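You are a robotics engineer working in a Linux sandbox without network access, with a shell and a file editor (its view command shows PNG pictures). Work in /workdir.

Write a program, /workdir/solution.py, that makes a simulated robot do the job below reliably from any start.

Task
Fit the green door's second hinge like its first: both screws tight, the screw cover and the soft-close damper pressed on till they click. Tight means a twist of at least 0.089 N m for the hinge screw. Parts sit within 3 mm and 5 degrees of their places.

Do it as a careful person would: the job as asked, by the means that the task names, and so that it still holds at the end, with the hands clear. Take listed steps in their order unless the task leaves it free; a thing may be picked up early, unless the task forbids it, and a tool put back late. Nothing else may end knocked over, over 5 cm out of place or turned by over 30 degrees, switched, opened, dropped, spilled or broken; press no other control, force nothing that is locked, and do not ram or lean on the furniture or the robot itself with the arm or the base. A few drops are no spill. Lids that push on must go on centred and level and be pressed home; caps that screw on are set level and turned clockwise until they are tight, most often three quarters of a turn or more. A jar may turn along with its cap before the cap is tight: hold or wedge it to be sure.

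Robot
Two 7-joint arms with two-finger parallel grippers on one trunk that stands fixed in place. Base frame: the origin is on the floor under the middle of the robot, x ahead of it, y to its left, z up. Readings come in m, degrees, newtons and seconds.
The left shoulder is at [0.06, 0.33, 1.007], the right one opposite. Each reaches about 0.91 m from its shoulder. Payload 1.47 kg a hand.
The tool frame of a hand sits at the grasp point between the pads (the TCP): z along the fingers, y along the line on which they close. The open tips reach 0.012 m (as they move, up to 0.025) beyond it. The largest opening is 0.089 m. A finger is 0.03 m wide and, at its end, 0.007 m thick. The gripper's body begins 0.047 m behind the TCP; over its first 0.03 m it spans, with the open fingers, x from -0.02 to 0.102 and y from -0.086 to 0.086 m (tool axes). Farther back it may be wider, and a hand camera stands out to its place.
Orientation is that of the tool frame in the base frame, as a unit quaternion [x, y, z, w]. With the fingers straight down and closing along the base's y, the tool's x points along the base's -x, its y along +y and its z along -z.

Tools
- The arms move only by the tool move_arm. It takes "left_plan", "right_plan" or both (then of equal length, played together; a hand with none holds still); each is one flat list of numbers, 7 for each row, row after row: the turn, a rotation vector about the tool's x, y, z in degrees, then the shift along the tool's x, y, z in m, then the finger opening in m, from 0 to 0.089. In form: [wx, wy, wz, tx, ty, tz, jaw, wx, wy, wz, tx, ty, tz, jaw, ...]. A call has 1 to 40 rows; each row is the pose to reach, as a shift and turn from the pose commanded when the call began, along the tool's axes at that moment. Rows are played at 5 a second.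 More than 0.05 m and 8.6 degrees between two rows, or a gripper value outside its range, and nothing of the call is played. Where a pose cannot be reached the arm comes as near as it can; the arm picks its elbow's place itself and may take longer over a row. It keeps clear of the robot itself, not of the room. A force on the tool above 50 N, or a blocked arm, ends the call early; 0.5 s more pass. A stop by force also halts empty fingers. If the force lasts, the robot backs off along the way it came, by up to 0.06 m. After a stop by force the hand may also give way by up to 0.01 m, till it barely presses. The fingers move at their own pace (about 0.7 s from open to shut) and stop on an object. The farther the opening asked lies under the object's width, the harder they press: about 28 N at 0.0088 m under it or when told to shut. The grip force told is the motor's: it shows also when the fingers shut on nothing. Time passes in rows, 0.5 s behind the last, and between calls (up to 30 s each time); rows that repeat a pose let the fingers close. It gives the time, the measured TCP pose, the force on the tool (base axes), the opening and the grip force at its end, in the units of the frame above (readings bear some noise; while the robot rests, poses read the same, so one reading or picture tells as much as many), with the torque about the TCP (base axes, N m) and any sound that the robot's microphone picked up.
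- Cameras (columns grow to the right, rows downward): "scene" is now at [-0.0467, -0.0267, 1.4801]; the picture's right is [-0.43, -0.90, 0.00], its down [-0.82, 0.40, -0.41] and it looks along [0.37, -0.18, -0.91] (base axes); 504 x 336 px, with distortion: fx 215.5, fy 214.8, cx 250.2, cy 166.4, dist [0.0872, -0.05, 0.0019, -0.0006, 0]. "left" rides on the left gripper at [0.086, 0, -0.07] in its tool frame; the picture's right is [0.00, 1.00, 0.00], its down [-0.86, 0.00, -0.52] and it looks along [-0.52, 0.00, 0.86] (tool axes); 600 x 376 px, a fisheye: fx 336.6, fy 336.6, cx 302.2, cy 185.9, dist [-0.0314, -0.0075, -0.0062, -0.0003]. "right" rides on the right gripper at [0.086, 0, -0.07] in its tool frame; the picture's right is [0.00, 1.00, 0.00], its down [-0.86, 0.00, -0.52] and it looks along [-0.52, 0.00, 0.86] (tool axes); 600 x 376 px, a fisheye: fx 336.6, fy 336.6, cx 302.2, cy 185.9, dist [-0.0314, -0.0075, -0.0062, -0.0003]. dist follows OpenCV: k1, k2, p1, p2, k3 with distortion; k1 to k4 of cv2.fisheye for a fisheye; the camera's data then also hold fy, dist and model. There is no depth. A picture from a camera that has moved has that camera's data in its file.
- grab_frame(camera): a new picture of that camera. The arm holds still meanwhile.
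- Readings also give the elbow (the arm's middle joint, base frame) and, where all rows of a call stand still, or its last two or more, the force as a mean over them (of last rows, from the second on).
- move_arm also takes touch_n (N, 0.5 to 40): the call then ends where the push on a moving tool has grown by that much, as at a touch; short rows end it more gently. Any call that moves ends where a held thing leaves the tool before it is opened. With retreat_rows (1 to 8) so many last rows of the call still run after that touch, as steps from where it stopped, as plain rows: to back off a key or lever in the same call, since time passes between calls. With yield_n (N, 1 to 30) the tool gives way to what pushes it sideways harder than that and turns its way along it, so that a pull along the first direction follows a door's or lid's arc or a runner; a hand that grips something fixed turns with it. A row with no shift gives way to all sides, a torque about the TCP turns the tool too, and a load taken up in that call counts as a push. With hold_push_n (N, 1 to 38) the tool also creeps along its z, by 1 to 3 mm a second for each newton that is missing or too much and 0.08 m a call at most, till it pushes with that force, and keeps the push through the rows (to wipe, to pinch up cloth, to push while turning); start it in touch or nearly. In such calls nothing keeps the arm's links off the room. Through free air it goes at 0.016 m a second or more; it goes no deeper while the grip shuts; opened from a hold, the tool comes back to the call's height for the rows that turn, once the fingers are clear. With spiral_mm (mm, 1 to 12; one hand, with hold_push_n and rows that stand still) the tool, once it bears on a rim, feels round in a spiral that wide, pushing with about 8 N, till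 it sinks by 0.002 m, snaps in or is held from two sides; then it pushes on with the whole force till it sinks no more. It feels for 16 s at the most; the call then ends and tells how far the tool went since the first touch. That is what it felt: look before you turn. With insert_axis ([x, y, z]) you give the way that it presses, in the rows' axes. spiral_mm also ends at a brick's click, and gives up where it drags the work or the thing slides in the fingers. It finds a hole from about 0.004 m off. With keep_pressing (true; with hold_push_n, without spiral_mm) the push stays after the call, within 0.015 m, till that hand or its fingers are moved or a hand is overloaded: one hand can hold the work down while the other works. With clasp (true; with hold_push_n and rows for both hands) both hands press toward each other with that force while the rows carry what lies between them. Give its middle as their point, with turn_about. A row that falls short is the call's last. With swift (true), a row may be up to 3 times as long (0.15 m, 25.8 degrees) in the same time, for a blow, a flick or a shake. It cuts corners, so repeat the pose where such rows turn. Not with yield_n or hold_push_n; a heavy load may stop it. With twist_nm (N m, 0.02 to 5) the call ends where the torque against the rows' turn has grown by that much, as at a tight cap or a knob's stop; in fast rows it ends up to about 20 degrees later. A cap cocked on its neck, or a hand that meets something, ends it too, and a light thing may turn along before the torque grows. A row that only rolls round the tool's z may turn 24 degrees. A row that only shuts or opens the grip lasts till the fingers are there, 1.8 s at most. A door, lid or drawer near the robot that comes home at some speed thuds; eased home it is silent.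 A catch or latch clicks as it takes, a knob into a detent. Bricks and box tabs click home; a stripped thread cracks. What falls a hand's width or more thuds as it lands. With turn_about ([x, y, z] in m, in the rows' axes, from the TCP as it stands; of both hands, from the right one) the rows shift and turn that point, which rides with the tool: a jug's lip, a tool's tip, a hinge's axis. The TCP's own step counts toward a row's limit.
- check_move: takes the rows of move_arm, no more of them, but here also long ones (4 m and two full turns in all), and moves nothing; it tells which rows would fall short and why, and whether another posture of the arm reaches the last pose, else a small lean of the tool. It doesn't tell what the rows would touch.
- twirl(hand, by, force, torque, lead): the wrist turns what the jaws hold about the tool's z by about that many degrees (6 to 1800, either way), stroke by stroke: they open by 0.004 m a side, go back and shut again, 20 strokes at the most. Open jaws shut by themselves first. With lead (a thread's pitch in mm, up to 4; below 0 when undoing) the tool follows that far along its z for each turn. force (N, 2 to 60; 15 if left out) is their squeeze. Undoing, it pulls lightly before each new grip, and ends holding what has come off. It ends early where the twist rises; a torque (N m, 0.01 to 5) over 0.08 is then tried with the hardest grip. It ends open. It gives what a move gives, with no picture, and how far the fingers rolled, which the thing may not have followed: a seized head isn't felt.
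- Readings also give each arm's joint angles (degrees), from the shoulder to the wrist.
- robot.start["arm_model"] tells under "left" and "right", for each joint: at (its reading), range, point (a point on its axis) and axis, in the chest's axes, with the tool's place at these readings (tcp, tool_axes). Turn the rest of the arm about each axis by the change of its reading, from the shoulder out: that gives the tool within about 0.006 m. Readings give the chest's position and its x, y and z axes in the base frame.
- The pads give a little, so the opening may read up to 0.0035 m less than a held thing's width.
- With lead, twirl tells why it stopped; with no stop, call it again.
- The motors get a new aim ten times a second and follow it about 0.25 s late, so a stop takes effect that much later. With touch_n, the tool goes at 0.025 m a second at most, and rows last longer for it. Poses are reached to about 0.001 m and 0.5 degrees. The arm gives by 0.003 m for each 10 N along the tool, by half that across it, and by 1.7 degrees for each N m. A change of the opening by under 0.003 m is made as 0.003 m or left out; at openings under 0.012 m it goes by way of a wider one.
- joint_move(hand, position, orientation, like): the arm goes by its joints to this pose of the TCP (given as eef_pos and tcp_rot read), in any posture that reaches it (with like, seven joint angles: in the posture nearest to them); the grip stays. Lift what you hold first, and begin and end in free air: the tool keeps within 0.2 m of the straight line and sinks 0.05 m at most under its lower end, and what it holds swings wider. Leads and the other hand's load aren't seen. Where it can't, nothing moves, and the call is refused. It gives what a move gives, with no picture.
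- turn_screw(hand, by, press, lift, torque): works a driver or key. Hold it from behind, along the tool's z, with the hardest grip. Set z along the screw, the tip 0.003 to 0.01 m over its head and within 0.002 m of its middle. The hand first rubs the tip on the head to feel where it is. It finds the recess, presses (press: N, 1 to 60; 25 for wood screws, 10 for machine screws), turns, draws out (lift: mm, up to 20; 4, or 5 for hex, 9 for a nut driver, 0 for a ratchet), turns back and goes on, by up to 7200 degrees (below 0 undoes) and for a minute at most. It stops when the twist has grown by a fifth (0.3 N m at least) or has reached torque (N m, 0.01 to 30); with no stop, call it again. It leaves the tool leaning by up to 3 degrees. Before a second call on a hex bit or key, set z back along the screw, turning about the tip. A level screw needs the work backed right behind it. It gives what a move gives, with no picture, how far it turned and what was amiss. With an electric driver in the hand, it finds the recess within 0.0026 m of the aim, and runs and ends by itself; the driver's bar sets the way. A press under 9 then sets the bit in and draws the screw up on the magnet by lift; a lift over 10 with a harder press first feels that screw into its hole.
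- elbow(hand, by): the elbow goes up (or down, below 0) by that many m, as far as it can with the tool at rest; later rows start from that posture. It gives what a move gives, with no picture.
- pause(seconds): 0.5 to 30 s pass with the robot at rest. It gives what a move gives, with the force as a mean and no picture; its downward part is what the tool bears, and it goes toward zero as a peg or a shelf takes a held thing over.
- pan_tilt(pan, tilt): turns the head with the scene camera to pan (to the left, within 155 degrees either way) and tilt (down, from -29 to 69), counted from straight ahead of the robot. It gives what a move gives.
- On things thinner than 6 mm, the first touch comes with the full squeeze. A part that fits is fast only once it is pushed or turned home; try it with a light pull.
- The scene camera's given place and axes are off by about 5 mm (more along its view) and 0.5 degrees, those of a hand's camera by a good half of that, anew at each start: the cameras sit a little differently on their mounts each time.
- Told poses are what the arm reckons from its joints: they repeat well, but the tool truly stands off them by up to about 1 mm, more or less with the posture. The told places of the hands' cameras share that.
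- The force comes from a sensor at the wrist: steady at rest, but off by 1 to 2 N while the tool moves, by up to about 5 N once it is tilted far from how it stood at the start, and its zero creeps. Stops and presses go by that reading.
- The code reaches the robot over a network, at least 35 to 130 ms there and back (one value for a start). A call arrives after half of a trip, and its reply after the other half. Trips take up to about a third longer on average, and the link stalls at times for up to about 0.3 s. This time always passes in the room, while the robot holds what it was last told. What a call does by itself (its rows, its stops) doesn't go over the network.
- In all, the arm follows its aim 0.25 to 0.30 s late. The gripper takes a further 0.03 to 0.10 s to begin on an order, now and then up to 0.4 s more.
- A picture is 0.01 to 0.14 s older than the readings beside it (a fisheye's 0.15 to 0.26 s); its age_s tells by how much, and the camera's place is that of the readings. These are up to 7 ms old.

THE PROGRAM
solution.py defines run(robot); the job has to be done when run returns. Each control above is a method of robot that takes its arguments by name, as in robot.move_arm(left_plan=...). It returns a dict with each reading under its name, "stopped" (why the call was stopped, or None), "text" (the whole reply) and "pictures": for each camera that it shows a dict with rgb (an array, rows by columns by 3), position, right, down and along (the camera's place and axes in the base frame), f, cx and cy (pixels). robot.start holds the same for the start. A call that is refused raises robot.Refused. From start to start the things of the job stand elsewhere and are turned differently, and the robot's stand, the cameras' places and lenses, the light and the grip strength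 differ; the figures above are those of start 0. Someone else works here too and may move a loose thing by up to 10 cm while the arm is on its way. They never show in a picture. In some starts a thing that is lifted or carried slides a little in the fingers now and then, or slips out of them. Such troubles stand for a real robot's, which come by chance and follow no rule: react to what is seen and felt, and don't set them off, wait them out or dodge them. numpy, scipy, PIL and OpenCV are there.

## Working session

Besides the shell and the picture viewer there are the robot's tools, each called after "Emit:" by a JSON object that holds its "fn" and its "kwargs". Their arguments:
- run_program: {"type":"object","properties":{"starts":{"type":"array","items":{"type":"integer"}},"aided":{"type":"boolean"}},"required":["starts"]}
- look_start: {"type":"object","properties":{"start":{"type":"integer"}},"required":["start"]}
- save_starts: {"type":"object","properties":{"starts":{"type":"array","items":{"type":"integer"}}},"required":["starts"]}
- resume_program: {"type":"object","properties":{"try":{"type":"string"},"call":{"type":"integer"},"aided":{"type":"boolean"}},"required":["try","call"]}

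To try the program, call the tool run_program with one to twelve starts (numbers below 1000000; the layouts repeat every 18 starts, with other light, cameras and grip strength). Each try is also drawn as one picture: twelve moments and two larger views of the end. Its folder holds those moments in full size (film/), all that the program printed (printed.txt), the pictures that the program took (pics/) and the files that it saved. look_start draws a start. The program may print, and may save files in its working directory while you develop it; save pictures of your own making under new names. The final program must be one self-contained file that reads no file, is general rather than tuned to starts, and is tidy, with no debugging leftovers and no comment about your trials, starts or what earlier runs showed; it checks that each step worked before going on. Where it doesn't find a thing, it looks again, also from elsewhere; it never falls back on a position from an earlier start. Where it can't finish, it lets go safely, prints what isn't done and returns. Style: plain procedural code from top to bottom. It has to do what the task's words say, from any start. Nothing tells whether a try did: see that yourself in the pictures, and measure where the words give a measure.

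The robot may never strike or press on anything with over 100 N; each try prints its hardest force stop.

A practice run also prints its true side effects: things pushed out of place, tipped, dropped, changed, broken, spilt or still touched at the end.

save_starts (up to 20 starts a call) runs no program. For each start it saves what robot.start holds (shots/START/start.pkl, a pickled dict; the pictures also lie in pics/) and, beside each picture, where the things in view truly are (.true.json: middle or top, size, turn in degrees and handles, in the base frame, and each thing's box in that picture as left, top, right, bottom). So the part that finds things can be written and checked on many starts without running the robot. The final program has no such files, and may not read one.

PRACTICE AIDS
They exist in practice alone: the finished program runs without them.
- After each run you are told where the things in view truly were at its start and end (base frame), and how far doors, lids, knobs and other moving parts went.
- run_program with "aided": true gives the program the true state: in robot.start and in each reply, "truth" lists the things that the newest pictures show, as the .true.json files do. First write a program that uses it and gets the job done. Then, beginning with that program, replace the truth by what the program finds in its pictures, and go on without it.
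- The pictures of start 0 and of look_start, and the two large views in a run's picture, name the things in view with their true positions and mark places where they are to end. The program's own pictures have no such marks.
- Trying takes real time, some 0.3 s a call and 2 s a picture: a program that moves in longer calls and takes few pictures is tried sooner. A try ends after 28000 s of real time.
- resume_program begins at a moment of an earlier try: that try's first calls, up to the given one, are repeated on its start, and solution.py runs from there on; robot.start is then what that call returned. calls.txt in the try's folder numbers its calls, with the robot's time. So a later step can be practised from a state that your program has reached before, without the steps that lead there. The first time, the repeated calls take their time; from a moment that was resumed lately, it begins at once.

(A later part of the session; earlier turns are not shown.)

```bash
cd /workdir && cat src/30_search.py src/40_motion.py
```

```text
# ---------------------------------------------------------------- searching the pictures

def open_pixels(view, shape, above):
    """A picture that is 1 where the view is free of the fingers and of the known things that rise above a height."""
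    free = np.zeros(view["rgb"].shape[:2], np.uint8)
    free[3:-3, 3:-3] = 1
    for boxes, pose in screens(view, shape):
        for box in grown(boxes, 0.001):
            points = apply(pose, box_points(box, 0.02))
            if points[:, 2].max() > above:
                cv2.fillConvexPoly(free, cv2.convexHull(project(view, points).round().astype(np.int32)), 0)
    return cv2.erode(free, np.ones((5, 5), np.uint8)).astype(np.float32)


def around(place, reach):
    return place[0] - reach, place[0] + reach, place[1] - reach, place[1] + reach


def level_grid(area, cell, height):
    xs, ys = np.arange(area[0], area[1], cell), np.arange(area[2], area[3], cell)
    return np.stack(np.meshgrid(xs, ys, [height], indexing="ij"), -1)[:, :, 0]


def from_above(view, grid, cell):
    """The picture laid out on a level grid, smoothed to the grid's fineness, and the pixels that it came from."""
    pixels = project(view, grid)
    coarse = 0.45 * cell * view["f"] / max(lens_pose(view)[2, 3] - grid[0, 0, 2], 0.03)
    return sample(cv2.GaussianBlur(view["tone"], (0, 0), coarse), pixels), pixels


def edge_maps(views, masks, grid, cell):
    """For eight directions: how clearly the views agree on an edge that runs that way at each spot of a level grid."""
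    total, seen = np.zeros((8,) + grid.shape[:2], np.float32), np.full(grid.shape[:2], 0.5, np.float32)
    for view, mask in zip(views, masks):
        image, pixels = from_above(view, grid, cell)
        free, level = sample(mask, pixels), np.linalg.norm(image, axis=2) + 25.0
        a, b = cv2.Sobel(image, -1, 0, 1, scale=0.125), cv2.Sobel(image, -1, 1, 0, scale=0.125)
        aa, ab, bb = ((p * q).sum(2) / level ** 2 for p, q in ((a, a), (a, b), (b, b)))
        across = [np.sqrt(np.maximum(aa * np.sin(t) ** 2 - ab * np.sin(2 * t) + bb * np.cos(t) ** 2, 0))
                  for t in np.arange(8, dtype=np.float32) * np.float32(np.pi / 8)]
        for k in range(8):
            strength = 1 - np.exp(-np.maximum(across[k] - 1.2 * across[k - 4] - 0.006, 0) / 0.035)
            total[k] += free * cv2.dilate(strength, cv2.getStructuringElement(cv2.MORPH_CROSS, (3, 3)))
        seen += free
    return total / seen


def top_edges(shape, rest, count=90):
    """Up to `count` samples of the edges that a model in this resting pose shows from above, in the bench's axes."""
    edges = outline(shape, apply(inv(rest), rest[:3, 3] + [0, 0, 5.0]))
    edges = np.c_[apply(rest, edges[:, :3]), edges[:, 3:6] @ rest[:3, :3].T, edges[:, 6]]
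    edges = edges[(edges[:, 6] >= 0.5) & (np.abs(edges[:, 5]) < 0.6)]
    return edges[np.unique(np.linspace(0, len(edges) - 1, count).astype(int))]


def search(shape, rests, views, area, cell, turns, count=4):
    """Tries a model at every spot of an area, in each resting pose and turn. Returns the likeliest poses."""
    top, storey, maps = heights(shape, rests[0]).max(), 3 * cell, {}
    masks = [open_pixels(view, shape, top) for view in views]
    size = level_grid(area, cell, top).shape[:2]
    best, choice, tried = np.zeros(size, np.float32), np.zeros(size, int), []
    for rest in rests:
        edges = top_edges(shape, rest)
        middle = (edges[:, :3].max(0) + edges[:, :3].min(0)) / 2 * [1, 1, 0]
        levels = np.round((edges[:, 2] - top) / storey).astype(int)
        for level in set(levels) - set(maps):
            maps[level] = edge_maps(views, masks, level_grid(area, cell, top + level * storey), cell)
        rim = int(np.linalg.norm(edges[:, :2] - middle[:2], axis=1).max() / cell) + 2
        padded = {level: np.pad(maps[level], ((0, 0), (rim, rim), (rim, rim))) for level in set(levels)}
        for degrees in turns:
            spin = turn("z", degrees) @ shift(*-middle)
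            offsets = np.round(apply(spin, edges[:, :3])[:, :2] / cell).astype(int) + rim
            bins = np.round((np.degrees(np.arctan2(edges[:, 4], edges[:, 3])) + degrees) / 22.5).astype(int) % 8
            score = np.zeros(size, np.float32)
            for (i, j), level, k in zip(offsets, levels, bins):
                score += padded[level][k, i:i + size[0], j:j + size[1]]
            score /= len(edges)
            choice[score > best] = len(tried)
            best = np.maximum(best, score)
            tried.append(spin @ rest)
    peaks = np.argwhere((best == ndimage.maximum_filter(best, 5)) & (best > 0.05))
    peaks = peaks[np.argsort(-best[tuple(peaks.T)])[:count]]
    return [shift(area[0] + i * cell, area[2] + j * cell) @ tried[choice[i, j]] for i, j in peaks]


def specks(views, area, height, count=8):
    """The spots of a level where most views show something small on a plain ground, the strongest first."""
    grid, layers = level_grid(area, MM, height), []
    for view in views:
        image, pixels = from_above(view, grid, MM)
        ground = cv2.medianBlur(image.astype(np.uint8), 21).astype(np.float32)
        odd = np.linalg.norm(image - ground, axis=2) / (np.linalg.norm(ground, axis=2) + 25.0)
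        free = sample(open_pixels(view, None, height - 0.001), pixels)
        share = cv2.GaussianBlur(free, (0, 0), 2.5)
        layers.append(np.where(share > 0.6, cv2.GaussianBlur(odd * free, (0, 0), 2.5) / np.maximum(share, 0.6), np.inf))
    layers = np.sort(layers, axis=0)
    seen = np.isfinite(layers).sum(0)
    strength = np.where(seen > 1, np.take_along_axis(layers, (seen // 3)[None], 0)[0], 0.0)
    peaks = np.argwhere((strength == ndimage.maximum_filter(strength, 17)) & (strength > 0.03))
    spots = grid[tuple(peaks[np.argsort(-strength[tuple(peaks.T)])].T)]
    return [spot for spot in spots if room_at(spot[None], columns=False) > 0.002][:count]


def glitter(views, screw):
    """How much more fine light and shade the pictures show within a screw's outline than round it (0 to 1)."""
    rims = [apply(screw, np.vstack([arc((x, 0, 0), radius, axis=0)[:, :3] for x in ends]))
            for ends, radius in (((-3.5, 0), 4.2), ((0, 12), 2.1))]
    marks = []
    for view in views:
        free, body = open_pixels(view, SCREW, screw[2, 3] - 0.0005) > 0, np.zeros(view["rgb"].shape[:2], np.uint8)
        for rim in rims:
            cv2.fillConvexPoly(body, cv2.convexHull(project(view, rim).round().astype(np.int32)), 1)
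        fineness = view["f"] * MM / np.linalg.norm(lens_pose(view)[:3, 3] - screw[:3, 3])
        away = cv2.distanceTransform(1 - body, cv2.DIST_L2, 3) / fineness
        inner, ring = free & (body > 0), free & (away > 3) & (away < 7)
        if inner.sum() > max(10, 0.6 * body.sum()) and ring.sum() > 0.5 * inner.sum():
            smooth = cv2.GaussianBlur(view["tone"], (0, 0), 1.5 * fineness)
            busy = np.minimum(np.linalg.norm(view["tone"] - smooth, axis=2) / (np.linalg.norm(smooth, axis=2) + 25) / 0.15, 1)
            marks.append(busy[inner].mean() - busy[ring].mean())
    return float(np.median(marks)) if marks else 0.0


def resting_poses(name, floor, lie=np.eye(4)):
    """How a thing can rest on a level at this height: right way up, or turned as given."""
    if name == "hinge":
        tilts = np.radians([19, 9, -1, -12])
        return [shift(z=floor + 0.0115 * np.cos(t) + 0.0175 * abs(np.sin(t))) @ turn("y", -np.degrees(t)) for t in tilts]
    if name in SCREWS:
        return [shift(z=floor + 0.0041) @ turn("y", 12.5)]
    return [shift(z=floor - heights(SHAPES[name], lie).min()) @ lie]


def lie_of(name, pose):
    """Which of its ways to lie a part in this pose is nearest to."""
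    return max([np.eye(4)] + UPSETS.get(name, []), key=lambda lie: lie[2, :3] @ pose[2, :3])


def surest(fits):
    return max(fits, key=lambda fit: fit[1], default=(np.eye(4), 0.0))


def best_fit(shape, views, guesses, freedom, reaches=(5, 4, 3, 2, 1.5, 1.5)):
    return surest(fit_pose(shape, views, guess, freedom, reaches) for guess in guesses)


def by_its_pockets(views, cover):
    """The cover's outline is the same turned over; its two pockets show which face is its underside."""
    def evidence(pose):
        share = fit_pose(POCKETS, views, pose, [0.7] * 6, (3, 2, 1.5))[1]
        return share - 0.33 if share else 0.0

    return max((cover, cover @ shift(z=0.01) @ turn("y", 180)), key=evidence)


def best_lie(name, views, guesses):
    """The best fit of a thing at rest from these guesses, and how sure it is."""
    up = np.abs(guesses[0][2, :3]).round() if guesses else np.zeros(3)
    if name in SCREWS:
        freedom = (0.5, 2, 2, 0.1, 0.7, 0.7) if up[0] else (2, 2, 0.5, 0.1, 0.7, 10)
        pose, share = best_fit(SCREW, views, guesses, freedom, (3, 2, 1.5, 1.5))
        share = 0.55 * (share + glitter(views, pose)) if share else 0.0
        pose = pose if up[0] else shift(*pose[:3, 3]) @ turn("z", heading(pose[:3, 0])) @ turn("y", 12.5)
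    else:
        freedom = (3, 3, 3, 6, 6, 4) if name == "hinge" else np.r_[3 - 2.3 * up, 0.5 + 3.5 * up]
        pose, share = best_fit(SHAPES[name], views, guesses, freedom)
        if name == "cover" and name in STATE["fallen"]:
            pose = by_its_pockets(views, pose)
    sunk = floor_under(pose) - heights(SHAPES[name], pose).min()
    return shift(z=sunk if 0 < sunk < 0.004 else 0.0) @ pose, share


def locate(name, views, area, floor, lie=np.eye(4)):
    """The best pose of a thing that rests on this level within the area, and how sure it is."""
    shape, rests = SHAPES[name], resting_poses(name, floor, lie)
    if name not in SCREWS:
        guesses = search(shape, rests, views, area, 0.0015, range(0, 360 if name in ("hinge", "damper") else 180, 4))
        return best_lie(name, views, guesses + [guess @ turn("z", 180) for guess in guesses[:2] if name == "damper"])
    lying = search(shape, rests, views, area, 0.0006, range(0, 360, 12), 3)
    lying += [turn_about(guess, [0.004, 0, 0], 180) for guess in lying]
    # It takes views from several sides to tell a screw that stands on its head from one that lies.
    standing = [shift(*apply(guess, [-0.001, 0, 0])[:2], floor + 0.004) @ turn("y", -90) for guess in lying if len(views) > 1]
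    return surest([best_lie(name, views, lying), best_lie(name, views, standing)])


def turn_about(pose, point, degrees):
    """The pose turned about the vertical through one of its own points."""
    centre = apply(pose, point)
    return shift(*centre) @ turn("z", degrees) @ shift(*-centre) @ pose

# ---------------------------------------------------------------- moving the arms

def note(reply, *hands):
    """Keeps a reply as the last reading. The hands named are taken to be commanded to where they now are."""
    STATE["reading"] = reply
    STATE["heard"] += str(reply.get("heard") or "")
    STATE["aim"].update({hand: tool_pose(hand) for hand in hands})
    return reply


def tool_pose(hand):
    reading = STATE["reading"]
    return frame(reading[hand + "_eef_pos"], Rotation.from_quat(reading[hand + "_tcp_rot"]).as_matrix())


def opening(hand):
    return float(STATE["reading"][hand + "_gripper_width"])


def facing_of(pose):
    """The heading that the camera's side has once the tool's lean is taken out."""
    return heading((pose[0, 0] - pose[1, 1], pose[1, 0] + pose[0, 1]))


def twist_of(hand, pose):
    """About what the last joint has to give for this pose: 0 with the camera facing away from the shoulder."""
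    wrist = apply(pose, [0, 0, -0.22])
    return wrap(heading(wrist - SHOULDER[hand]) - facing_of(pose))


def swing(hand, start, end):
    """The turn about the vertical from one pose to the other that keeps the last joint off its end stops."""
    bearings = [heading(apply(pose, [0, 0, -0.22]) - SHOULDER[hand]) for pose in (start, end)]
    return wrap(bearings[1] - bearings[0]) - (twist_of(hand, end) - twist_of(hand, start))


def between(hand, start, end, stride=0.04, degrees=8.0):
    """Evenly spaced poses from start (left out) to end."""
    spin = swing(hand, start, end)
    if abs(wrap(spin)) < 30 and apart(start, end) < 0.05 and abs(spin) > 320:
        spin = wrap(spin)
    lean = Rotation.from_matrix((inv(turn("z", spin) @ start) @ end)[:3, :3]).as_rotvec()
    way = end[:3, 3] - start[:3, 3]
    count = int(np.ceil(max(1, np.linalg.norm(way) / stride, (abs(spin) + np.degrees(np.linalg.norm(lean))) / degrees)))
    return [frame(start[:3, 3] + t * way, (turn("z", t * spin) @ start @ nudge(np.r_[0, 0, 0, t * lean]))[:3, :3])
            for t in np.arange(1, count + 1) / count]


def rows_for(hand, poses, jaw):
    start, rows = inv(STATE["aim"][hand]), []
    for pose in poses:
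        step = start @ pose
        rows += [*Rotation.from_matrix(step[:3, :3]).as_rotvec(degrees=True), *step[:3, 3], jaw]
    return [float(value) for value in rows]


def check_hold(hand):
    if hand in STATE["held"] and (abs(opening(hand) - STATE["width"][hand]) > 0.0025 or "left the tool" in str(STATE["reading"]["stopped"])):
        name = STATE["held"][hand][0]
        STATE["fallen"].add(name)
        raise Slip(f"the {name} has slipped in the {hand} hand")


def play(robot, hand, poses, jaw=None, **options):
    """Sends the hand through these poses. Returns the last reply."""
    if jaw is not None:
        STATE["jaw"][hand] = float(np.clip(jaw, 0.0, OPEN))
    for first in range(0, len(poses), 38):
        leg = poses[first:first + 38]
        reply = note(robot.move_arm(**{hand + "_plan": rows_for(hand, leg, STATE["jaw"][hand])}, **options), hand)
        check_hold(hand)
        if reply["stopped"]:
            break
        distance, angle = miss(hand, leg[-1])
        if distance < 0.0015 and angle < 1.5 and "hold_push_n" not in options:
            # The arm lands with some scatter about its command, so only a part of the miss is believed.
            STATE["aim"][hand] = leg[-1] @ nudge(0.3 * as_six(inv(leg[-1]) @ tool_pose(hand)))
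    return STATE["reading"]


def miss(hand, goal):
    error = inv(goal) @ tool_pose(hand)
    return np.linalg.norm(error[:3, 3]), angle_of(error)


def move(robot, hand, *stops, jaw=None, stride=0.04, rest=1, **options):
    """Moves in straight legs through the stops. Tells whether the hand got there."""
    poses = [STATE["aim"][hand]]
    for stop in stops:
        poses += between(hand, poses[-1], stop, stride)
    reply = play(robot, hand, poses[1:] + poses[-1:] * rest, jaw, **options)
    distance, angle = miss(hand, stops[-1])
    return not reply["stopped"] and distance < 0.004 and angle < 2.0


def set_jaw(robot, hand, jaw):
    play(robot, hand, [STATE["aim"][hand]] * 2, jaw)
    return opening(hand)


def look(robot, hand):
    picture = robot.grab_frame(camera=hand)["pictures"][hand]
    return make_view(picture, hand, tool_pose(hand), opening(hand), [STATE["held"][hand]] if hand in STATE["held"] else [])


def take_posture(robot, hand, pose):
    """Goes by the joints into the plain posture: elbow up, and never swung in behind the trunk."""
    sign = 1 if hand == "right" else -1
    inward = sign * heading(pose[:3, 3] - SHOULDER[hand])
    like = [max(inward, 10), -20, min(inward - 10, 0), 120, 0, 75, sign * twist_of(hand, pose)]
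    note(robot.joint_move(hand=hand, position=pose[:3, 3].tolist(), like=[float(v) for v in like],
                          orientation=Rotation.from_matrix(pose[:3, :3]).as_quat().tolist()), hand)
```

```bash
cd /workdir && cat src/50_world.py
```

```text
# ---------------------------------------------------------------- keeping clear of things

def room_at(points, things=None, columns=True):
    """The least distance from the points to the known things. With `columns` the space under a thing counts as taken."""
    room = 0.1
    for name, pose in (STATE["things"] if things is None else things).items():
        boxes, local = SHAPES[name]["boxes"].copy(), apply(inv(pose), points)
        if columns and pose[2, 2] > 0.7:
            boxes[:, 0, 2] = -1.0
        near = ((local > boxes[:, 0].min(0) - room) & (local < boxes[:, 1].max(0) + room)).all(1)
        room = min(room, box_distance(boxes, local[near]).min(initial=room))
    return room


def hand_points(*jaws, held=None):
    """Points over the fingers at these openings, over the gripper's body with 8 mm to spare, and over a held thing."""
    points = [box_points(box, 0.008 if k > 3 else 0.005) for jaw in jaws for k, box in enumerate(finger_boxes(jaw))]
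    points += [box_points(box, 0.022) for box in grown(HAND_BODY["boxes"], 0.008)]
    if held:
        points += [apply(held[1], box_points(box, 0.008)) for box in SHAPES[held[0]]["boxes"]]
    return np.vstack(points)


def at_height(pose, height):
    return shift(z=height - pose[2, 3]) @ pose


def arrive(robot, hand, *stops, **options):
    """Moves through free air, with a second go for what a long way leaves over; anything but a clean arrival is a setback."""
    there = move(robot, hand, *stops, **options)
    if not STATE["reading"]["stopped"] and miss(hand, stops[-1])[0] > 0.0025:
        there = move(robot, hand, stops[-1])
    if not there:
        raise Setback(f"the {hand} hand did not get there: {STATE['reading']['stopped'] or 'out of reach'}")


def cruise(robot, hand, goal):
    """Takes an empty hand up and, high above the bench, by its joints to over the goal, or as near as it reaches up there."""
    outward = (goal[:3, 3] - SHOULDER[hand]) * [1, 1, 0]
    over = shift(*unit(outward) * min(0.0, 0.55 - np.linalg.norm(outward))) @ at_height(goal, CRUISE)
    for _ in range(2):
        if tool_pose(hand)[2, 3] < CRUISE - 0.01:
            move(robot, hand, at_height(tool_pose(hand), CRUISE), rest=0)
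    if tool_pose(hand)[2, 3] < CRUISE - 0.1:
        raise Setback(f"the {hand} hand does not come up")
    try:
        take_posture(robot, hand, over)
    except robot.Refused:
        arrive(robot, hand, over)


def travel(robot, hand, goal, jaw=None):
    """Takes the hand across to the goal at the least height that clears the things on the way."""
    if hand not in STATE["held"] and (miss(hand, goal)[0] > 0.15 or abs(swing(hand, tool_pose(hand), goal)) > 50):
        cruise(robot, hand, goal)
    start, points = tool_pose(hand), hand_points(opening(hand), opening(hand) if jaw is None else jaw, held=STATE["held"].get(hand))
    needed = np.clip(max(room_at(apply(start, points)), room_at(apply(goal, points))) - 0.002, 0.003, 0.012)
    for height in np.arange(goal[2, 3], 1.2, 0.012):
        over = [at_height(start, height), at_height(goal, height)]
        way = between(hand, *over, stride=0.02) + between(hand, start, over[0], 0.02) * int(height < start[2, 3])
        if all(room_at(apply(pose, points)) > needed for pose in way):
            break
    if height > start[2, 3] + 0.001 and jaw is not None:
        arrive(robot, hand, over[0])
    stops = [over[0]] * int(abs(height - start[2, 3]) > 0.001) + [over[1]] * int(height > goal[2, 3])
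    arrive(robot, hand, *stops, goal, jaw=jaw, rest=2, stride=0.02 if hand in STATE["held"] else 0.04)


def park(robot, hand):
    """Takes an empty hand up and out to the side."""
    side = np.sign(SHOULDER[hand][1])
    place = upright((0.38, side * 0.56, CRUISE), side * 35)
    if tilt_of(tool_pose(hand)) > 45:
        move(robot, hand, tool_pose(hand) @ shift(0.05, 0, -0.17))
    if miss(hand, place)[0] > 0.02:
        cruise(robot, hand, place)


def give_way_to(robot, hand):
    park(robot, HANDS[1 - HANDS.index(hand)])


def strain(hand, tool):
    """A cost for how awkward a tool pose is for an arm; infinite where it is out of its easy range."""
    outward = unit((tool[:3, 3] - SHOULDER[hand]) * [1, 1, 0])
    wrist = apply(tool, [0, 0, -0.247]) - 0.076 * outward - SHOULDER[hand]
    span, twist, lean = np.linalg.norm(wrist), abs(twist_of(hand, tool)), np.degrees(np.arcsin(tool[:3, 2] @ outward))
    if not 0.13 < span < 0.625 or twist > 158 or lean > 20 or tilt_of(tool) > 30:
        return np.inf
    return (twist / 130) ** 4 + (span / 0.56) ** 8 + (0.17 / span) ** 6 + (tilt_of(tool) / 20) ** 2


# ---------------------------------------------------------------- finding the things

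# Stops for pictures (hand, x, y, facing): in the base frame, from the driver, and from the door's bore.
HIGH_LOOKS = (("left", 0.40, 0.16, 0), ("left", 0.40, 0.0, -90),
              ("right", 0.40, -0.26, 0), ("right", 0.40, -0.06, 90), ("right", 0.34, -0.18, 155))
DRIVER_LOOKS = (("right", -0.10, 0.04, 150), ("right", -0.02, 0.09, 90), ("right", -0.03, 0.0, 0))
LOW_LOOKS = (("right", -0.11, -0.13, 155), ("right", -0.11, 0.10, 180), ("left", -0.11, -0.06, 180), ("left", -0.11, 0.20, -165))
FURTHER_LOOKS = (("right", -0.10, -0.21, 20), ("right", -0.07, -0.05, 90), ("right", -0.07, 0.06, 0), ("right", 0.04, 0.03, 120),
                 ("left", -0.06, 0.10, -90), ("left", -0.07, 0.26, 0), ("left", -0.08, 0.30, 90), ("left", 0.04, 0.12, -120))


def look_round(robot, looks, origin, height):
    """Takes a picture from each stop (hand, x, y, facing) that is clear and can be reached."""
    views = []
    for hand, x, y, facing in looks:
        stop = upright((origin[0] + x, origin[1] + y, height), facing)
        while room_at(apply(stop, hand_points(OPEN))) < 0.015:
            stop = shift(z=0.02) @ stop
        give_way_to(robot, hand)
        try:
            travel(robot, hand, stop, OPEN)
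        except Setback as setback:
            print(setback)
        views.append(look(robot, hand))
    return views


def search_area(floor):
    """The part of the bench, or of the door's face, on which loose things may lie."""
    x, y = STATE["things"]["door"][:2, 3]
    return (x - 0.203, x + 0.18, y - 0.266, y + 0.38) if floor == STATE["bench"] else (x - 0.02, x + 0.178, y - 0.066, y + 0.226)


def set_door(door):
    STATE["things"].update({"door": door, "fittings": door, "keep off": door})
    STATE["bench"] = door[2, 3] - 0.022


def colour_share(views, points, channel):
    """For each point, the share of the views that show it strongly red (0), green (1) or blue (2)."""
    votes, seen = np.zeros(points.shape[:-1]), np.full(points.shape[:-1], 0.5)
    for view in views:
        pixels = project(view, points)
        colour = sample(view["tone"], pixels)
        votes += inside_picture(view, pixels) & (colour[..., channel] > 1.3 * np.delete(colour, channel, -1).max(-1) + 8)
        seen += inside_picture(view, pixels)
    return votes / seen


def find_driver(robot, views):
    """Finds the blue driver in these views, looks at it from nearer by and measures it and its block."""
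    things, bench = STATE["things"], STATE["bench"]
    things.pop("driver", None), things.pop("tool block", None)
    grids = np.array([level_grid((0.25, 0.7, -0.48, 0.45), 0.004, bench + height) for height in (0.13, 0.16, 0.19, 0.215)])
    blue = cv2.GaussianBlur(colour_share(views, grids, 2).mean(0), (0, 0), 3)
    spot = grids[0].reshape(-1, 3)[blue.argmax()]
    views = views + look_round(robot, DRIVER_LOOKS, spot, CRUISE)

    def red(pose):
        return colour_share(views, apply(pose, [[-x, 0, 0.105] for x in (0.022, 0.025, 0.028)]), 0).mean()

    guesses = search(DRIVER, [shift(z=bench + 0.006)], views, around(spot, 0.03), 0.001, range(0, 180, 5), 5)
    guesses = [max((guess @ turn("z", a) for a in (0, 90, 180, 270)), key=red) for guess in guesses]
    driver = best_fit(DRIVER, views, guesses, (2, 2, 1, 0.7, 0.7, 6), (8, 5, 4, 3, 2))[0]
    driver, share = fit_pose(DRIVER, views, driver, (2, 2, 1, 0.7, 0.7, 6))
    guesses = [shift(*driver[:2, 3], bench + 0.07) @ turn("z", heading(driver[:3, 0]) + a) for a in range(0, 180, 9)]
    block, block_share = best_fit(TOOL_BLOCK, views, guesses, (1, 1, 0.5, 0.2, 0.2, 4))
    trace("driver", round(share, 2), red(driver), round(block_share, 2), show(driver), show(block))
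    if share > 0.5 and red(driver) > 0.2:
        things["driver"] = driver
        things["tool block"] = min((block, block @ turn("z", 180)), key=lambda pose: angle_of(inv(driver) @ pose))


def lies_on_door(pose):
    local = apply(inv(STATE["things"]["door"]), pose[:3, 3])
    return local[2] > -0.004 and (local[:2] > DOOR["boxes"][0, 0, :2]).all() and (local[:2] < DOOR["boxes"][0, 1, :2]).all()


def floor_under(pose):
    return STATE["things"]["door"][2, 3] if lies_on_door(pose) else STATE["bench"]


def see_loose(name, view):
    """Measures a loose part again, where it was or nearby. Returns its pose and how sure that is."""
    start = STATE["things"][name]
    area = np.array(around(start[:3, 3], 0.03 if name in SCREWS else 0.085))
    area[0] = max(area[0], min(search_area(STATE["bench"])[0], start[0, 3] - 0.01))
    fits = [best_lie(name, [view], [start]), locate(name, [view], area, floor_under(start), lie_of(name, start))]
    return max(fits, key=lambda fit: fit[1] - 0.1 * (fits[0][1] > SURE and apart(fit[0], start) > 0.015))


def find_screw(views, floor):
    """The surest screw that rests on a level and is not yet known, as (pose, share)."""
    fits = [locate(SCREWS[0], views, around(spot, 0.015), floor) for spot in specks(views, search_area(floor), floor + 0.003)]
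    along = [[-0.003, 0, 0], [0.004, 0, 0.002], [0.011, 0, 0.003]]
    return surest(fit for fit in fits if room_at(apply(fit[0], along), columns=False) > 0.001)


def likely_poses(name):
    """Where a part may be without lying flat: as it was last known, or loosely in its place."""
    door = STATE["things"]["door"]
    poses = [STATE["things"][name]] if name in STATE["things"] else []
    if name in SCREWS:
        return poses + [shift(z=0.009) @ door @ hole for hole, other in zip(HOLES, SCREWS) if other not in STATE["fitted"]]
    if name == "hinge":
        return poses + [door @ shift(x=-0.02) @ turn("y", -degrees) @ shift(0.02, 0, lift)
                        for degrees, lift in ((0, 0.0), (0, 0.011), (10, 0.0), (20, 0.0), (33, 0.0), (25, 0.01))]
    if name in SEATS and "hinge" in STATE["fitted"]:
        return poses + [shift(z=lift) @ door @ SEATS[name] for lift in (0.0, 0.003, 0.008)]
    return poses


def find_part(name, views, hints):
    """The surest pose of a thing: where it is expected, on the bench or on the door's face."""
    taken = [STATE["things"][other] for other in SCREWS if other in STATE["things"] and name in SCREWS]
    fits = [best_lie(name, views, [hint]) for hint in hints]
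    fits = [fit for fit in fits if all(apart(fit[0], pose) > 0.005 for pose in taken)]
    lies = [np.eye(4)] + UPSETS.get(name, []) * (name in STATE["fallen"])
    for floor, lie in itertools.product((STATE["bench"], STATE["things"]["door"][2, 3]), lies):
        if surest(fits)[1] < 0.56 or len(lies) > 1:
            pose, share = find_screw(views, floor) if name in SCREWS else locate(name, views, search_area(floor), floor, lie)
            fits.append((pose, share * (floor == STATE["bench"] or lies_on_door(pose))))
    trace("found", name, *(round(fit[1], 2) for fit in fits), show(surest(fits)[0]))
    return surest(fits)


def find_parts(robot, names, views=()):
    """Searches for these things, the screws last; with more and more views where some are missing or doubtful."""
    things, views, hints = STATE["things"], list(views), {name: likely_poses(name) for name in names}
    for name in names:
        things.pop(name, None)
    for looks, height, needed in (((), 0, 0.45), (LOW_LOOKS, 0.92, 0.45), (FURTHER_LOOKS, 0.90, SURE), (FURTHER_LOOKS, 1.0, SURE)):
        views += look_round(robot, looks, things["door"][:2, 3], height)
        for name in [name for name in names if name not in things and views]:
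            pose, share = find_part(name, views, hints[name])
            if share > needed:
                things[name] = pose
            elif name not in SCREWS:
                break
        if all(name in things for name in names):
            return
    raise Setback("not to be seen: " + ", ".join(name for name in names if name not in things))


def survey(robot):
    """Finds the door, the driver and all parts, and calibrates the hands' cameras on the way."""
    for hand in HANDS:
        park(robot, hand)
    views = []
    for aside in (0.0, -0.1, 0.1):
        views += look_round(robot, HIGH_LOOKS, (0.0, aside), CRUISE)
        calibrate(views, None, (20, 14, 10, 7, 4, 2))
        guess = search(DOOR, [shift(z=0.762)], views, (0.2, 0.8, -0.45, 0.45), 0.002, range(-40, 41, 2), 1)[0]
        door = calibrate(views, guess, (10, 7, 5, 3, 2, 1.5))
        if fit_pose(DOOR, views, door, [1] * 6, (1.5,))[1] > 0.5:
            set_door(door)
            find_driver(robot, views)
        if "driver" in STATE["things"]:
            views += look_round(robot, LOW_LOOKS, door[:2, 3], 0.92)
            set_door(calibrate(views, door, (4, 3, 2, 1.5, 1.5)))
            return find_parts(robot, ("rack", "cup block") + LOOSE_PARTS, views)
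    raise Setback("the door or the driver is not to be seen")
```

```bash
cd /workdir && cat src/60_pick.py
```

```text
# ---------------------------------------------------------------- picking parts up and laying them down

# Where, in the door's axes, and facing which way the left hand can be tilted until it lies nearly level.
STATION, TILT_FACING = (0.07, 0.06), -95


def pinch(tips, spin, lean, width, roll=0):
    """A tool pose in a part's axes: the middle of the finger tips at `tips` (mm), closed on this width (mm)."""
    return (shift(*np.multiply(tips, MM)) @ turn("z", spin) @ FLIP @ turn("y", lean) @ turn("x", roll)
            @ shift(z=-tip_reach(width * MM) - (0.016 * np.sin(np.radians(abs(lean))) if tips[2] < 3 else 0)))


@functools.cache
def screw_grips():
    """A screw is carried by its head, or else end to end; by its point, which is a weak hold, it is only lifted to be handed over."""
    level, offsets = turn("y", -12.5), (0, -6, 6, -11, 11)
    ways = [(level @ pinch((19.5, 0, -4.1), spin, 0, 5), 4.6, 4, spin == 180) for spin in (0, 180)]
    for spin in range(0, 360, 18):
        middle, width, cost = (4, 16.5, 4 + 2 * (spin % 90 > 0)) if spin % 180 else (-2, 9, 0)
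        stands = [(x, 0, roll, 0) for x in offsets for roll in (0, 7, -7)]
        if spin % 180 == 0:
            stands += [(10 * np.sign(lean), lean, roll, 0) for lean in (10, -10, 20, -20) for roll in (0, 7, -7)]
            stands += [(x, 0, roll, 0) for x in offsets for roll in (13, -13)] + [(x, 0, 0, 3.4) for x in offsets]
        for x, lean, roll, rise in stands:
            tips = (middle + x * np.cos(np.radians(spin)), x * np.sin(np.radians(spin)), abs(roll) / 5 + rise - 4.1)
            ways.append((level @ pinch(tips, spin, lean, 5, roll), width, cost + abs(x) / 11 + abs(lean) / 8 + (roll / 5) ** 2 + 2 * rise, False))
    return ways


def is_upset(name, pose):
    return name in UPSETS and pose[2, 2] < 0.5


def stands_on_its_head(name):
    return name in SCREWS and STATE["things"][name][2, 0] > 0.8


def at_station(pose):
    """Whether a thing lies in the open middle of the door's face, from where it cannot fall far or into a nook."""
    x, y = apply(inv(STATE["things"]["door"]), pose[:3, 3])[:2]
    return lies_on_door(pose) and 0.035 < x < 0.12 and 0.0 < y < 0.16


def upset_grips(name, pose):
    """The ways to take a part that lies on its side or its back. From the fitting ones, a tilt of the hand rights it."""
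    low, high = bounds(SHAPES[name])
    down, size, ways = -np.eye(3)[np.abs(pose[2, :3]).argmax()] * np.sign(pose[2, :3]), high - low, []
    foot = (low + high) / 2 + down * (np.abs(down) @ size / 2 - 0.002)
    for across, offset in itertools.product(np.vstack([np.eye(3), -np.eye(3)]), (0.009, 0.0, -0.009)):
        out, width = np.cross(across, down), np.abs(across) @ size
        rights = offset > 0 and (out[2] > 0.5 or (down[2] > 0.5 and width == size.max()))
        grip = frame(foot + offset * out - tip_reach(width) * down, np.c_[out, across, down])
        ways += [(grip, width / MM, 100 * abs(offset) + 10 * width, rights)] * int(out.any())
    return ways


def grips(name, pose):
    """The ways to take a part: (tool pose in its axes, width in mm, cost, whether the work can go on from it)."""
    if is_upset(name, pose):
        return upset_grips(name, pose)
    if name == "hinge":
        return [(pinch((x, 0, z), spin, lean, 16, roll), 16, abs(x + 40) / 15 + abs(z - 6) / 6 + spin / 200 + abs(roll) / 3, True)
                for x in (-40, -48, -57) for z in (6, 10.5) for spin in (0, 180) for lean in (0, 9, -9, 18, -18) for roll in (0, 7, -7)]
    if name == "damper":
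        return ([(pinch((x, 0, z), spin, lean, 21.2), 21.2, abs(x) / 8 + (z - 8) / 8 + spin / 400 + abs(lean) / 15, True)
                 for x in (0, -7, 7) for z in (8, 13) for spin in (0, 180) for lean in (0, 12, -12, 22, -22)]
                + [(pinch((6.5, y, 8), spin, lean, 43.3), 43.3, 1 + abs(y) / 10, False)
                   for y in (0, -10, 10) for spin in (90, -90) for lean in (0, 15, -15)])
    if name == "cover":
        return ([(pinch((x, 0, 2), spin, 0, 61.4), 61.4, abs(x) / 6, True) for x in (0, -4, 4, -8, 8) for spin in (0, 180)]
                + [(pinch((0, y, 2), spin, lean, 16.2, roll), 16.2, abs(y) / 25 + abs(roll) / 3, False)
                   for y in (0, -12, 12, -24, 24, -34, 34) for spin in (90, -90) for lean in (0, 12, -12) for roll in (0, 7, -7)])
    return screw_grips()


def seats_of(name):
    """The poses in which a part is to end; the cover may face either way."""
    seat = STATE["things"]["door"] @ SEATS[name]
    return [seat, seat @ turn("z", 180)] if name == "cover" else [seat]


def needs_tilt(name, pose):
    return name in SCREWS or is_upset(name, pose)


def strain_after(name, pose, hand, grip):
    """A cost for the work that follows on a grip: the left hand's tilt at the station, or the fitting."""
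    if needs_tilt(name, pose):
        return abs(wrap(facing_of(pose @ grip) - TILT_FACING)) / 90 if hand == "left" and at_station(pose) else np.inf
    return min(strain(hand, seat @ grip) for seat in seats_of(name))


@functools.cache
def closing_points(jaw, width):
    return hand_points(jaw, width)


def grip_options(name, pose, things, like=None):
    """The better grips that the hands can take on a part lying so among these things, the best first.
    With `like`, only those of the same hand and about the same turn as that grip."""
    if name in SCREWS and abs(pose[2, 0]) > 0.8:
        return []
    ways, options, floor = [], [], STATE["bench"] + 0.001
    if name in SCREWS:
        floor = floor_under(pose) - 0.001
        things = {other: place for other, place in things.items() if other != "door" or not lies_on_door(pose)}
    for grip, width, cost, leads_on in grips(name, pose):
        for hand in HANDS:
            then = strain_after(name, pose, hand, grip) if leads_on else np.inf
            if not like or (hand == like["hand"] and angle_of(inv(pose @ grip) @ like["tool"]) < 30):
                ways.append({"cost": cost + strain(hand, pose @ grip) + min(then, 10.0), "hand": hand, "grip": grip,
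                             "tool": pose @ grip, "width": width * MM, "final": then < np.inf})
    for way in sorted(ways, key=lambda way: way["cost"]):
        if way["cost"] >= min((option["cost"] for option in options), default=np.inf):
            break
        for play in (0.0094, 0.005) if name in SCREWS else (0.014, 0.007):
            jaw = max(way["width"] + play, 0.0125)
            points = apply(way["tool"], closing_points(jaw, way["width"]))
            room = room_at(points, things) if room_at(points[::9], things) > 0.001 else 0.0
            if room > 0.001 and points[:, 2].min() > floor:
                options.append({**way, "cost": way["cost"] + 0.004 / room + 0.004 / play, "jaw": jaw})
    return sorted(options, key=lambda option: option["cost"])


def others_than(*names):
    return {other: pose for other, pose in STATE["things"].items() if other not in names}


def choose_grip(name, before=None):
    """The best grip on a part as it lies now; one like that chosen before is kept as long as it can be taken."""
    pose, things = STATE["things"][name], others_than(name)
    options = grip_options(name, pose, things, before) or grip_options(name, pose, things)
    if not options:
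        raise Setback(f"there is no room to take the {name}")
    return options[0]


def approach(robot, name):
    """Brings a hand to just above a part, looking at the part on the way. Returns the grip to take."""
    things, choice, confirmed = STATE["things"], None, False
    for _ in range(4):
        choice = choose_grip(name, choice)
        hand = choice["hand"]
        give_way_to(robot, hand)
        for lift in (0.075, 0.03):
            travel(robot, hand, shift(z=lift) @ choice["tool"], choice["jaw"])
            known, (pose, share) = things[name], see_loose(name, look(robot, hand))
            trace(name, "seen", round(share, 2), show(pose))
            if share > SURE or (share > 0.2 and apart(pose, known) < 0.002):
                things[name] = pose
            elif not confirmed:
                # Either it is gone or this view of it is poor: views from elsewhere settle that.
                find_parts(robot, [name])
                confirmed = apart(things[name], known) < 0.003
                break
            before, choice = choice, choose_grip(name, choice)
            if choice["hand"] != hand or angle_of(inv(choice["tool"]) @ before["tool"]) > 30:
                break
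        else:
            return choice
    raise Setback(f"the {name} cannot be found steadily")


def feel_down(robot, hand, goal, touch, beyond=0.002, stride=0.004):
    """Goes down to a little beyond the goal or to the first touch. Returns how high above the goal the hand ends."""
    for _ in range(2):
        height = tool_pose(hand)[2, 3]
        move(robot, hand, shift(z=-beyond) @ goal, stride=stride, touch_n=touch)
        left = tool_pose(hand)[2, 3] - goal[2, 3]
        if left < 0.001 or height - tool_pose(hand)[2, 3] < 0.001:
            break
    return left


def grasp(robot, hand, name, grip, width, slack=0.0025):
    """Shuts the fingers on a part, which turns it square to the pads. Where they do not meet its width they open again."""
    jaw = STATE["jaw"][hand]
    if not max(width - slack, 0.003) < set_jaw(robot, hand, 0.0) < width + 0.0025:
        set_jaw(robot, hand, jaw)
        raise Setback(f"the fingers did not get the {name}")
    across, pads = grip[:3, np.abs(grip[1, :3]).argmax()], shift(z=0.02)
    squared = frame(rotation=Rotation.align_vectors([[0, np.sign(across[1]), 0]], [across])[0].as_matrix())
    STATE["things"].pop(name, None)
    STATE["held"][hand], STATE["width"][hand] = (name, pads @ squared @ inv(pads) @ grip), opening(hand)


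def take(robot, name):
    """Picks a part up. Returns the grip."""
    STATE["missed"].add(name)
    choice = approach(robot, name)
    hand, tool = choice["hand"], choice["tool"]
    arrive(robot, hand, shift(z=0.02) @ tool, jaw=choice["jaw"])
    if feel_down(robot, hand, tool, 2.5, 0.003 if name in SCREWS else 0.0) > 0.0033:
        raise Setback(f"the fingers met something on their way to the {name}")
    if name in SCREWS:
        # The tips rise a little as they shut; pressed down, they do not ride over the shank.
        play(robot, hand, [STATE["aim"][hand]] * 6, hold_push_n=3.5)
    grasp(robot, hand, name, inv(choice["grip"]), choice["width"], 0.015 if name in SCREWS else 0.0025)
    STATE["missed"].discard(name)
    arrive(robot, hand, shift(z=0.012) @ tool_pose(hand))
    return choice


def let_go(robot, hand, play=0.012, lift=0.035):
    """Opens a little and lifts the hand off what it held."""
    name, grip = STATE["held"].pop(hand)
    pose = tool_pose(hand) @ grip
    set_jaw(robot, hand, opening(hand) + play)
    STATE["things"][name] = pose
    arrive(robot, hand, shift(z=lift) @ tool_pose(hand))


def with_hinge_fitted(things):
    """The things as they will stand once the hinge is in its bore."""
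    return {**things, "hinge": STATE["things"]["door"]}


def open_spots(hand, on_door):
    """Spots on the door's face or on the bench in front of it, the most open first."""
    door, here = STATE["things"]["door"], tool_pose(hand)[:3, 3]
    if on_door:
        spots = [apply(door, [STATION[0], STATION[1] + y, 0.0]) for y in (0.0, 0.07, -0.035, 0.035)]
        return sorted(spots, key=lambda spot: -min(0.04, room_at(spot[None], others_than("door"))))
    crowd = [STATE["things"], with_hinge_fitted(STATE["things"])]
    spots = [apply(door, [x, y, -0.022]) for x in np.arange(-0.15, -0.06, 0.015) for y in np.arange(-0.14, 0.3, 0.015)]
    return sorted(spots, key=lambda spot: 0.03 * np.linalg.norm(spot - here) - min(0.06, *(room_at(spot[None], things) for things in crowd)))


def lay_down(robot, hand):
    """Lays the held part in an open spot, turned so that it is easy to take for the work that follows."""
    name, grip = STATE["held"][hand]
    on_door = needs_tilt(name, FLIP @ grip)
    spots, now = open_spots(hand, on_door), others_than("door" if on_door else name)
    later = STATE["things"] if name == "hinge" else with_hinge_fitted(STATE["things"])
    rest = resting_poses(name, spots[0][2], lie_of(name, FLIP @ grip))[0]
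    centre = shift(*-apply(rest, bounds(SHAPES[name]).mean(0)) * [1, 1, 0])
    points = hand_points(opening(hand) + 0.012, held=(name, grip))
    for spot in spots[:24]:
        poses = [shift(*spot[:2]) @ turn("z", degrees) @ centre @ rest for degrees in range(0, 360, 30)]
        rated = [(strain(hand, pose @ inv(grip)) + options[0]["cost"], k) for k, pose in enumerate(poses)
                 if strain(hand, pose @ inv(grip)) < np.inf and room_at(apply(pose @ inv(grip), points), now) > 0.005
                 for options in [grip_options(name, pose, later)] if options and options[0]["final"]]
        if rated:
            tool = poses[min(rated)[1]] @ inv(grip)
            break
    else:
        tool = upright((*spots[0][:2], 1.0), heading(spots[0] - SHOULDER[hand]))
    tool = shift(z=spots[0][2] - apply(tool, points)[:, 2].min()) @ tool
    travel(robot, hand, shift(z=0.016) @ tool)
    feel_down(robot, hand, tool, 2.5, 0.003, 0.002)
    let_go(robot, hand)


def tilt_left_hand(robot, degrees):
    """Takes the left hand low over the door's face to the station and tilts it there, the camera's side up."""
    place = upright(apply(STATE["things"]["door"], [*STATION, 0.055]), TILT_FACING)
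    travel(robot, "left", shift(z=-0.018) @ place)
    arrive(robot, "left", place @ turn("y", degrees), rest=2)


def turn_over(robot):
    """Tips the part in the left hand over by most of a quarter turn and sets it down so, for it to fall on that face."""
    name, grip = STATE["held"]["left"]
    tilt_left_hand(robot, 68)
    tool = STATE["aim"]["left"]
    lowest = apply(tool, hand_points(opening("left"), held=(name, grip)))[:, 2].min()
    feel_down(robot, "left", shift(z=STATE["things"]["door"][2, 3] - lowest) @ tool, 2.5, 0.008, 0.002)
    let_go(robot, "left", 0.014, 0.04)
    arrive(robot, "left", upright(tool_pose("left")[:3, 3] + [0, 0, 0.04], TILT_FACING))
    find_parts(robot, [name])


def loose_parts():
    return [name for name in LOOSE_PARTS if name not in STATE["fitted"]]


# How a finger can push a part: the opening, how far the fingers point the way, their lean across it, and where on their
# width they meet the part. Wide open, the inside of the lower finger reaches under and behind things.
RAKES = [(jaw, slant, lean, aside * MM)
         for jaw, slant, lean in [(0.0, 0, 0), (0.0, 20, 0), (0.0, -20, 0), (OPEN, 28, 0)] + [(0.0, 0, lean) for lean in (9, -9, 17, -17, 25, -25)]
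         for aside in (0, 7, -7, 12, -12) if (15 + aside * np.sign(lean)) * np.sin(np.radians(abs(lean))) < 4.5]


def rake_stroke(name):
    """The free stroke that pushes a part to the most open spot: hand, opening, first and last pose."""
    part, floor, things = STATE["things"][name], floor_under(STATE["things"][name]), others_than(name)
    corners = apply(part, np.vstack([box_points(box, 1.0) for box in SHAPES[name]["boxes"]]))
    middle = np.r_[corners.mean(0)[:2], floor + (0.0105 if stands_on_its_head(name) else 0.0015)]
    crowd = with_hinge_fitted(others_than(name, "door") if lies_on_door(part) else things)

    def openness(stroke):
        end = middle + stroke[1] * turn("z", stroke[0])[:3, 0]
        brink = (lies_on_door(part) and not lies_on_door(shift(*2 * end - middle))) or end[0] < search_area(STATE["bench"])[0] + 0.04
        return min(room_at([end], crowd), 0.03) + 0.4 * min(room_at([end + [0, 0, 0.13]], crowd), 0.09) - 0.04 * brink

    for bearing, far in sorted(itertools.product(range(0, 360, 15), (0.012, 0.025, 0.045)), key=openness, reverse=True):
        way = turn("z", bearing)[:3, 0]
        behind = ((middle - corners) @ way).max()
        for (jaw, slant, lean, aside), side in itertools.product(RAKES, (1, -1)):
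            tool, points = upright((0, 0, 0), bearing + 90 * side) @ turn("y", lean) @ turn("x", -side * slant), closing_points(jaw, jaw)
            edge = apply(tool, [aside, side * (-jaw / 2 if jaw else 0.007), tip_reach(jaw)])
            tool = shift(*(middle - edge - behind * way)[:2], middle[2] - apply(tool, points)[:, 2].min()) @ tool
            hand = min(HANDS, key=lambda hand: strain(hand, tool))
            if strain(hand, tool) < 6 and all(room_at(apply(tool, some) + gone * way, things, gone < 0) > 0.001
                                              for some in (points[::9], points) for gone in np.arange(-0.005, far + 0.004, 0.005)):
                return hand, jaw, shift(*-0.005 * way) @ tool, shift(*far * way) @ tool
    raise Setback(f"there is no room to get at the {name}")


def rake(robot, name):
    """Pushes a screw over where it stands on its head, or a part out of a place where it cannot be taken."""
    hand, jaw, first, last = rake_stroke(name)
    give_way_to(robot, hand)
    travel(robot, hand, shift(z=0.03) @ first, jaw)
    rise = shift(z=max(feel_down(robot, hand, first, 2.5, 0.0), 0.0))
    move(robot, hand, rise @ last, stride=0.003, touch_n=4)
    arrive(robot, hand, shift(z=0.002) @ rise @ first, shift(z=0.04) @ first, stride=0.01)
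    STATE["missed"].discard(name)
    find_parts(robot, [name])


def make_room(robot, name):
    """Where no grip on a part is free, moves the loose part away that is in the way, or else rakes the part out.
    A screw that the fingers have missed is raked, too."""
    things = STATE["things"]
    for _ in range(5):
        if not grip_options(name, things[name], others_than(name)):
            for other in [other for other in loose_parts() if other != name]:
                if grip_options(name, things[name], others_than(name, other)) and grip_options(other, things[other], others_than(other)):
                    return lay_down(robot, take(robot, other)["hand"])
        elif name not in SCREWS or name not in STATE["missed"] or at_station(things[name]):
            return
        rake(robot, name)


def fetch(robot, name):
    """Picks a part up so that the work can go on, righting it or laying it elsewhere first if need be. Returns the hand."""
    for _ in range(7):
        make_room(robot, name)
        upset = is_upset(name, STATE["things"][name])
        choice = take(robot, name)
        if not choice["final"]:
            lay_down(robot, choice["hand"])
        elif upset:
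            turn_over(robot)
        else:
            return choice["hand"]
    raise Setback(f"the {name} cannot be taken the right way")
```

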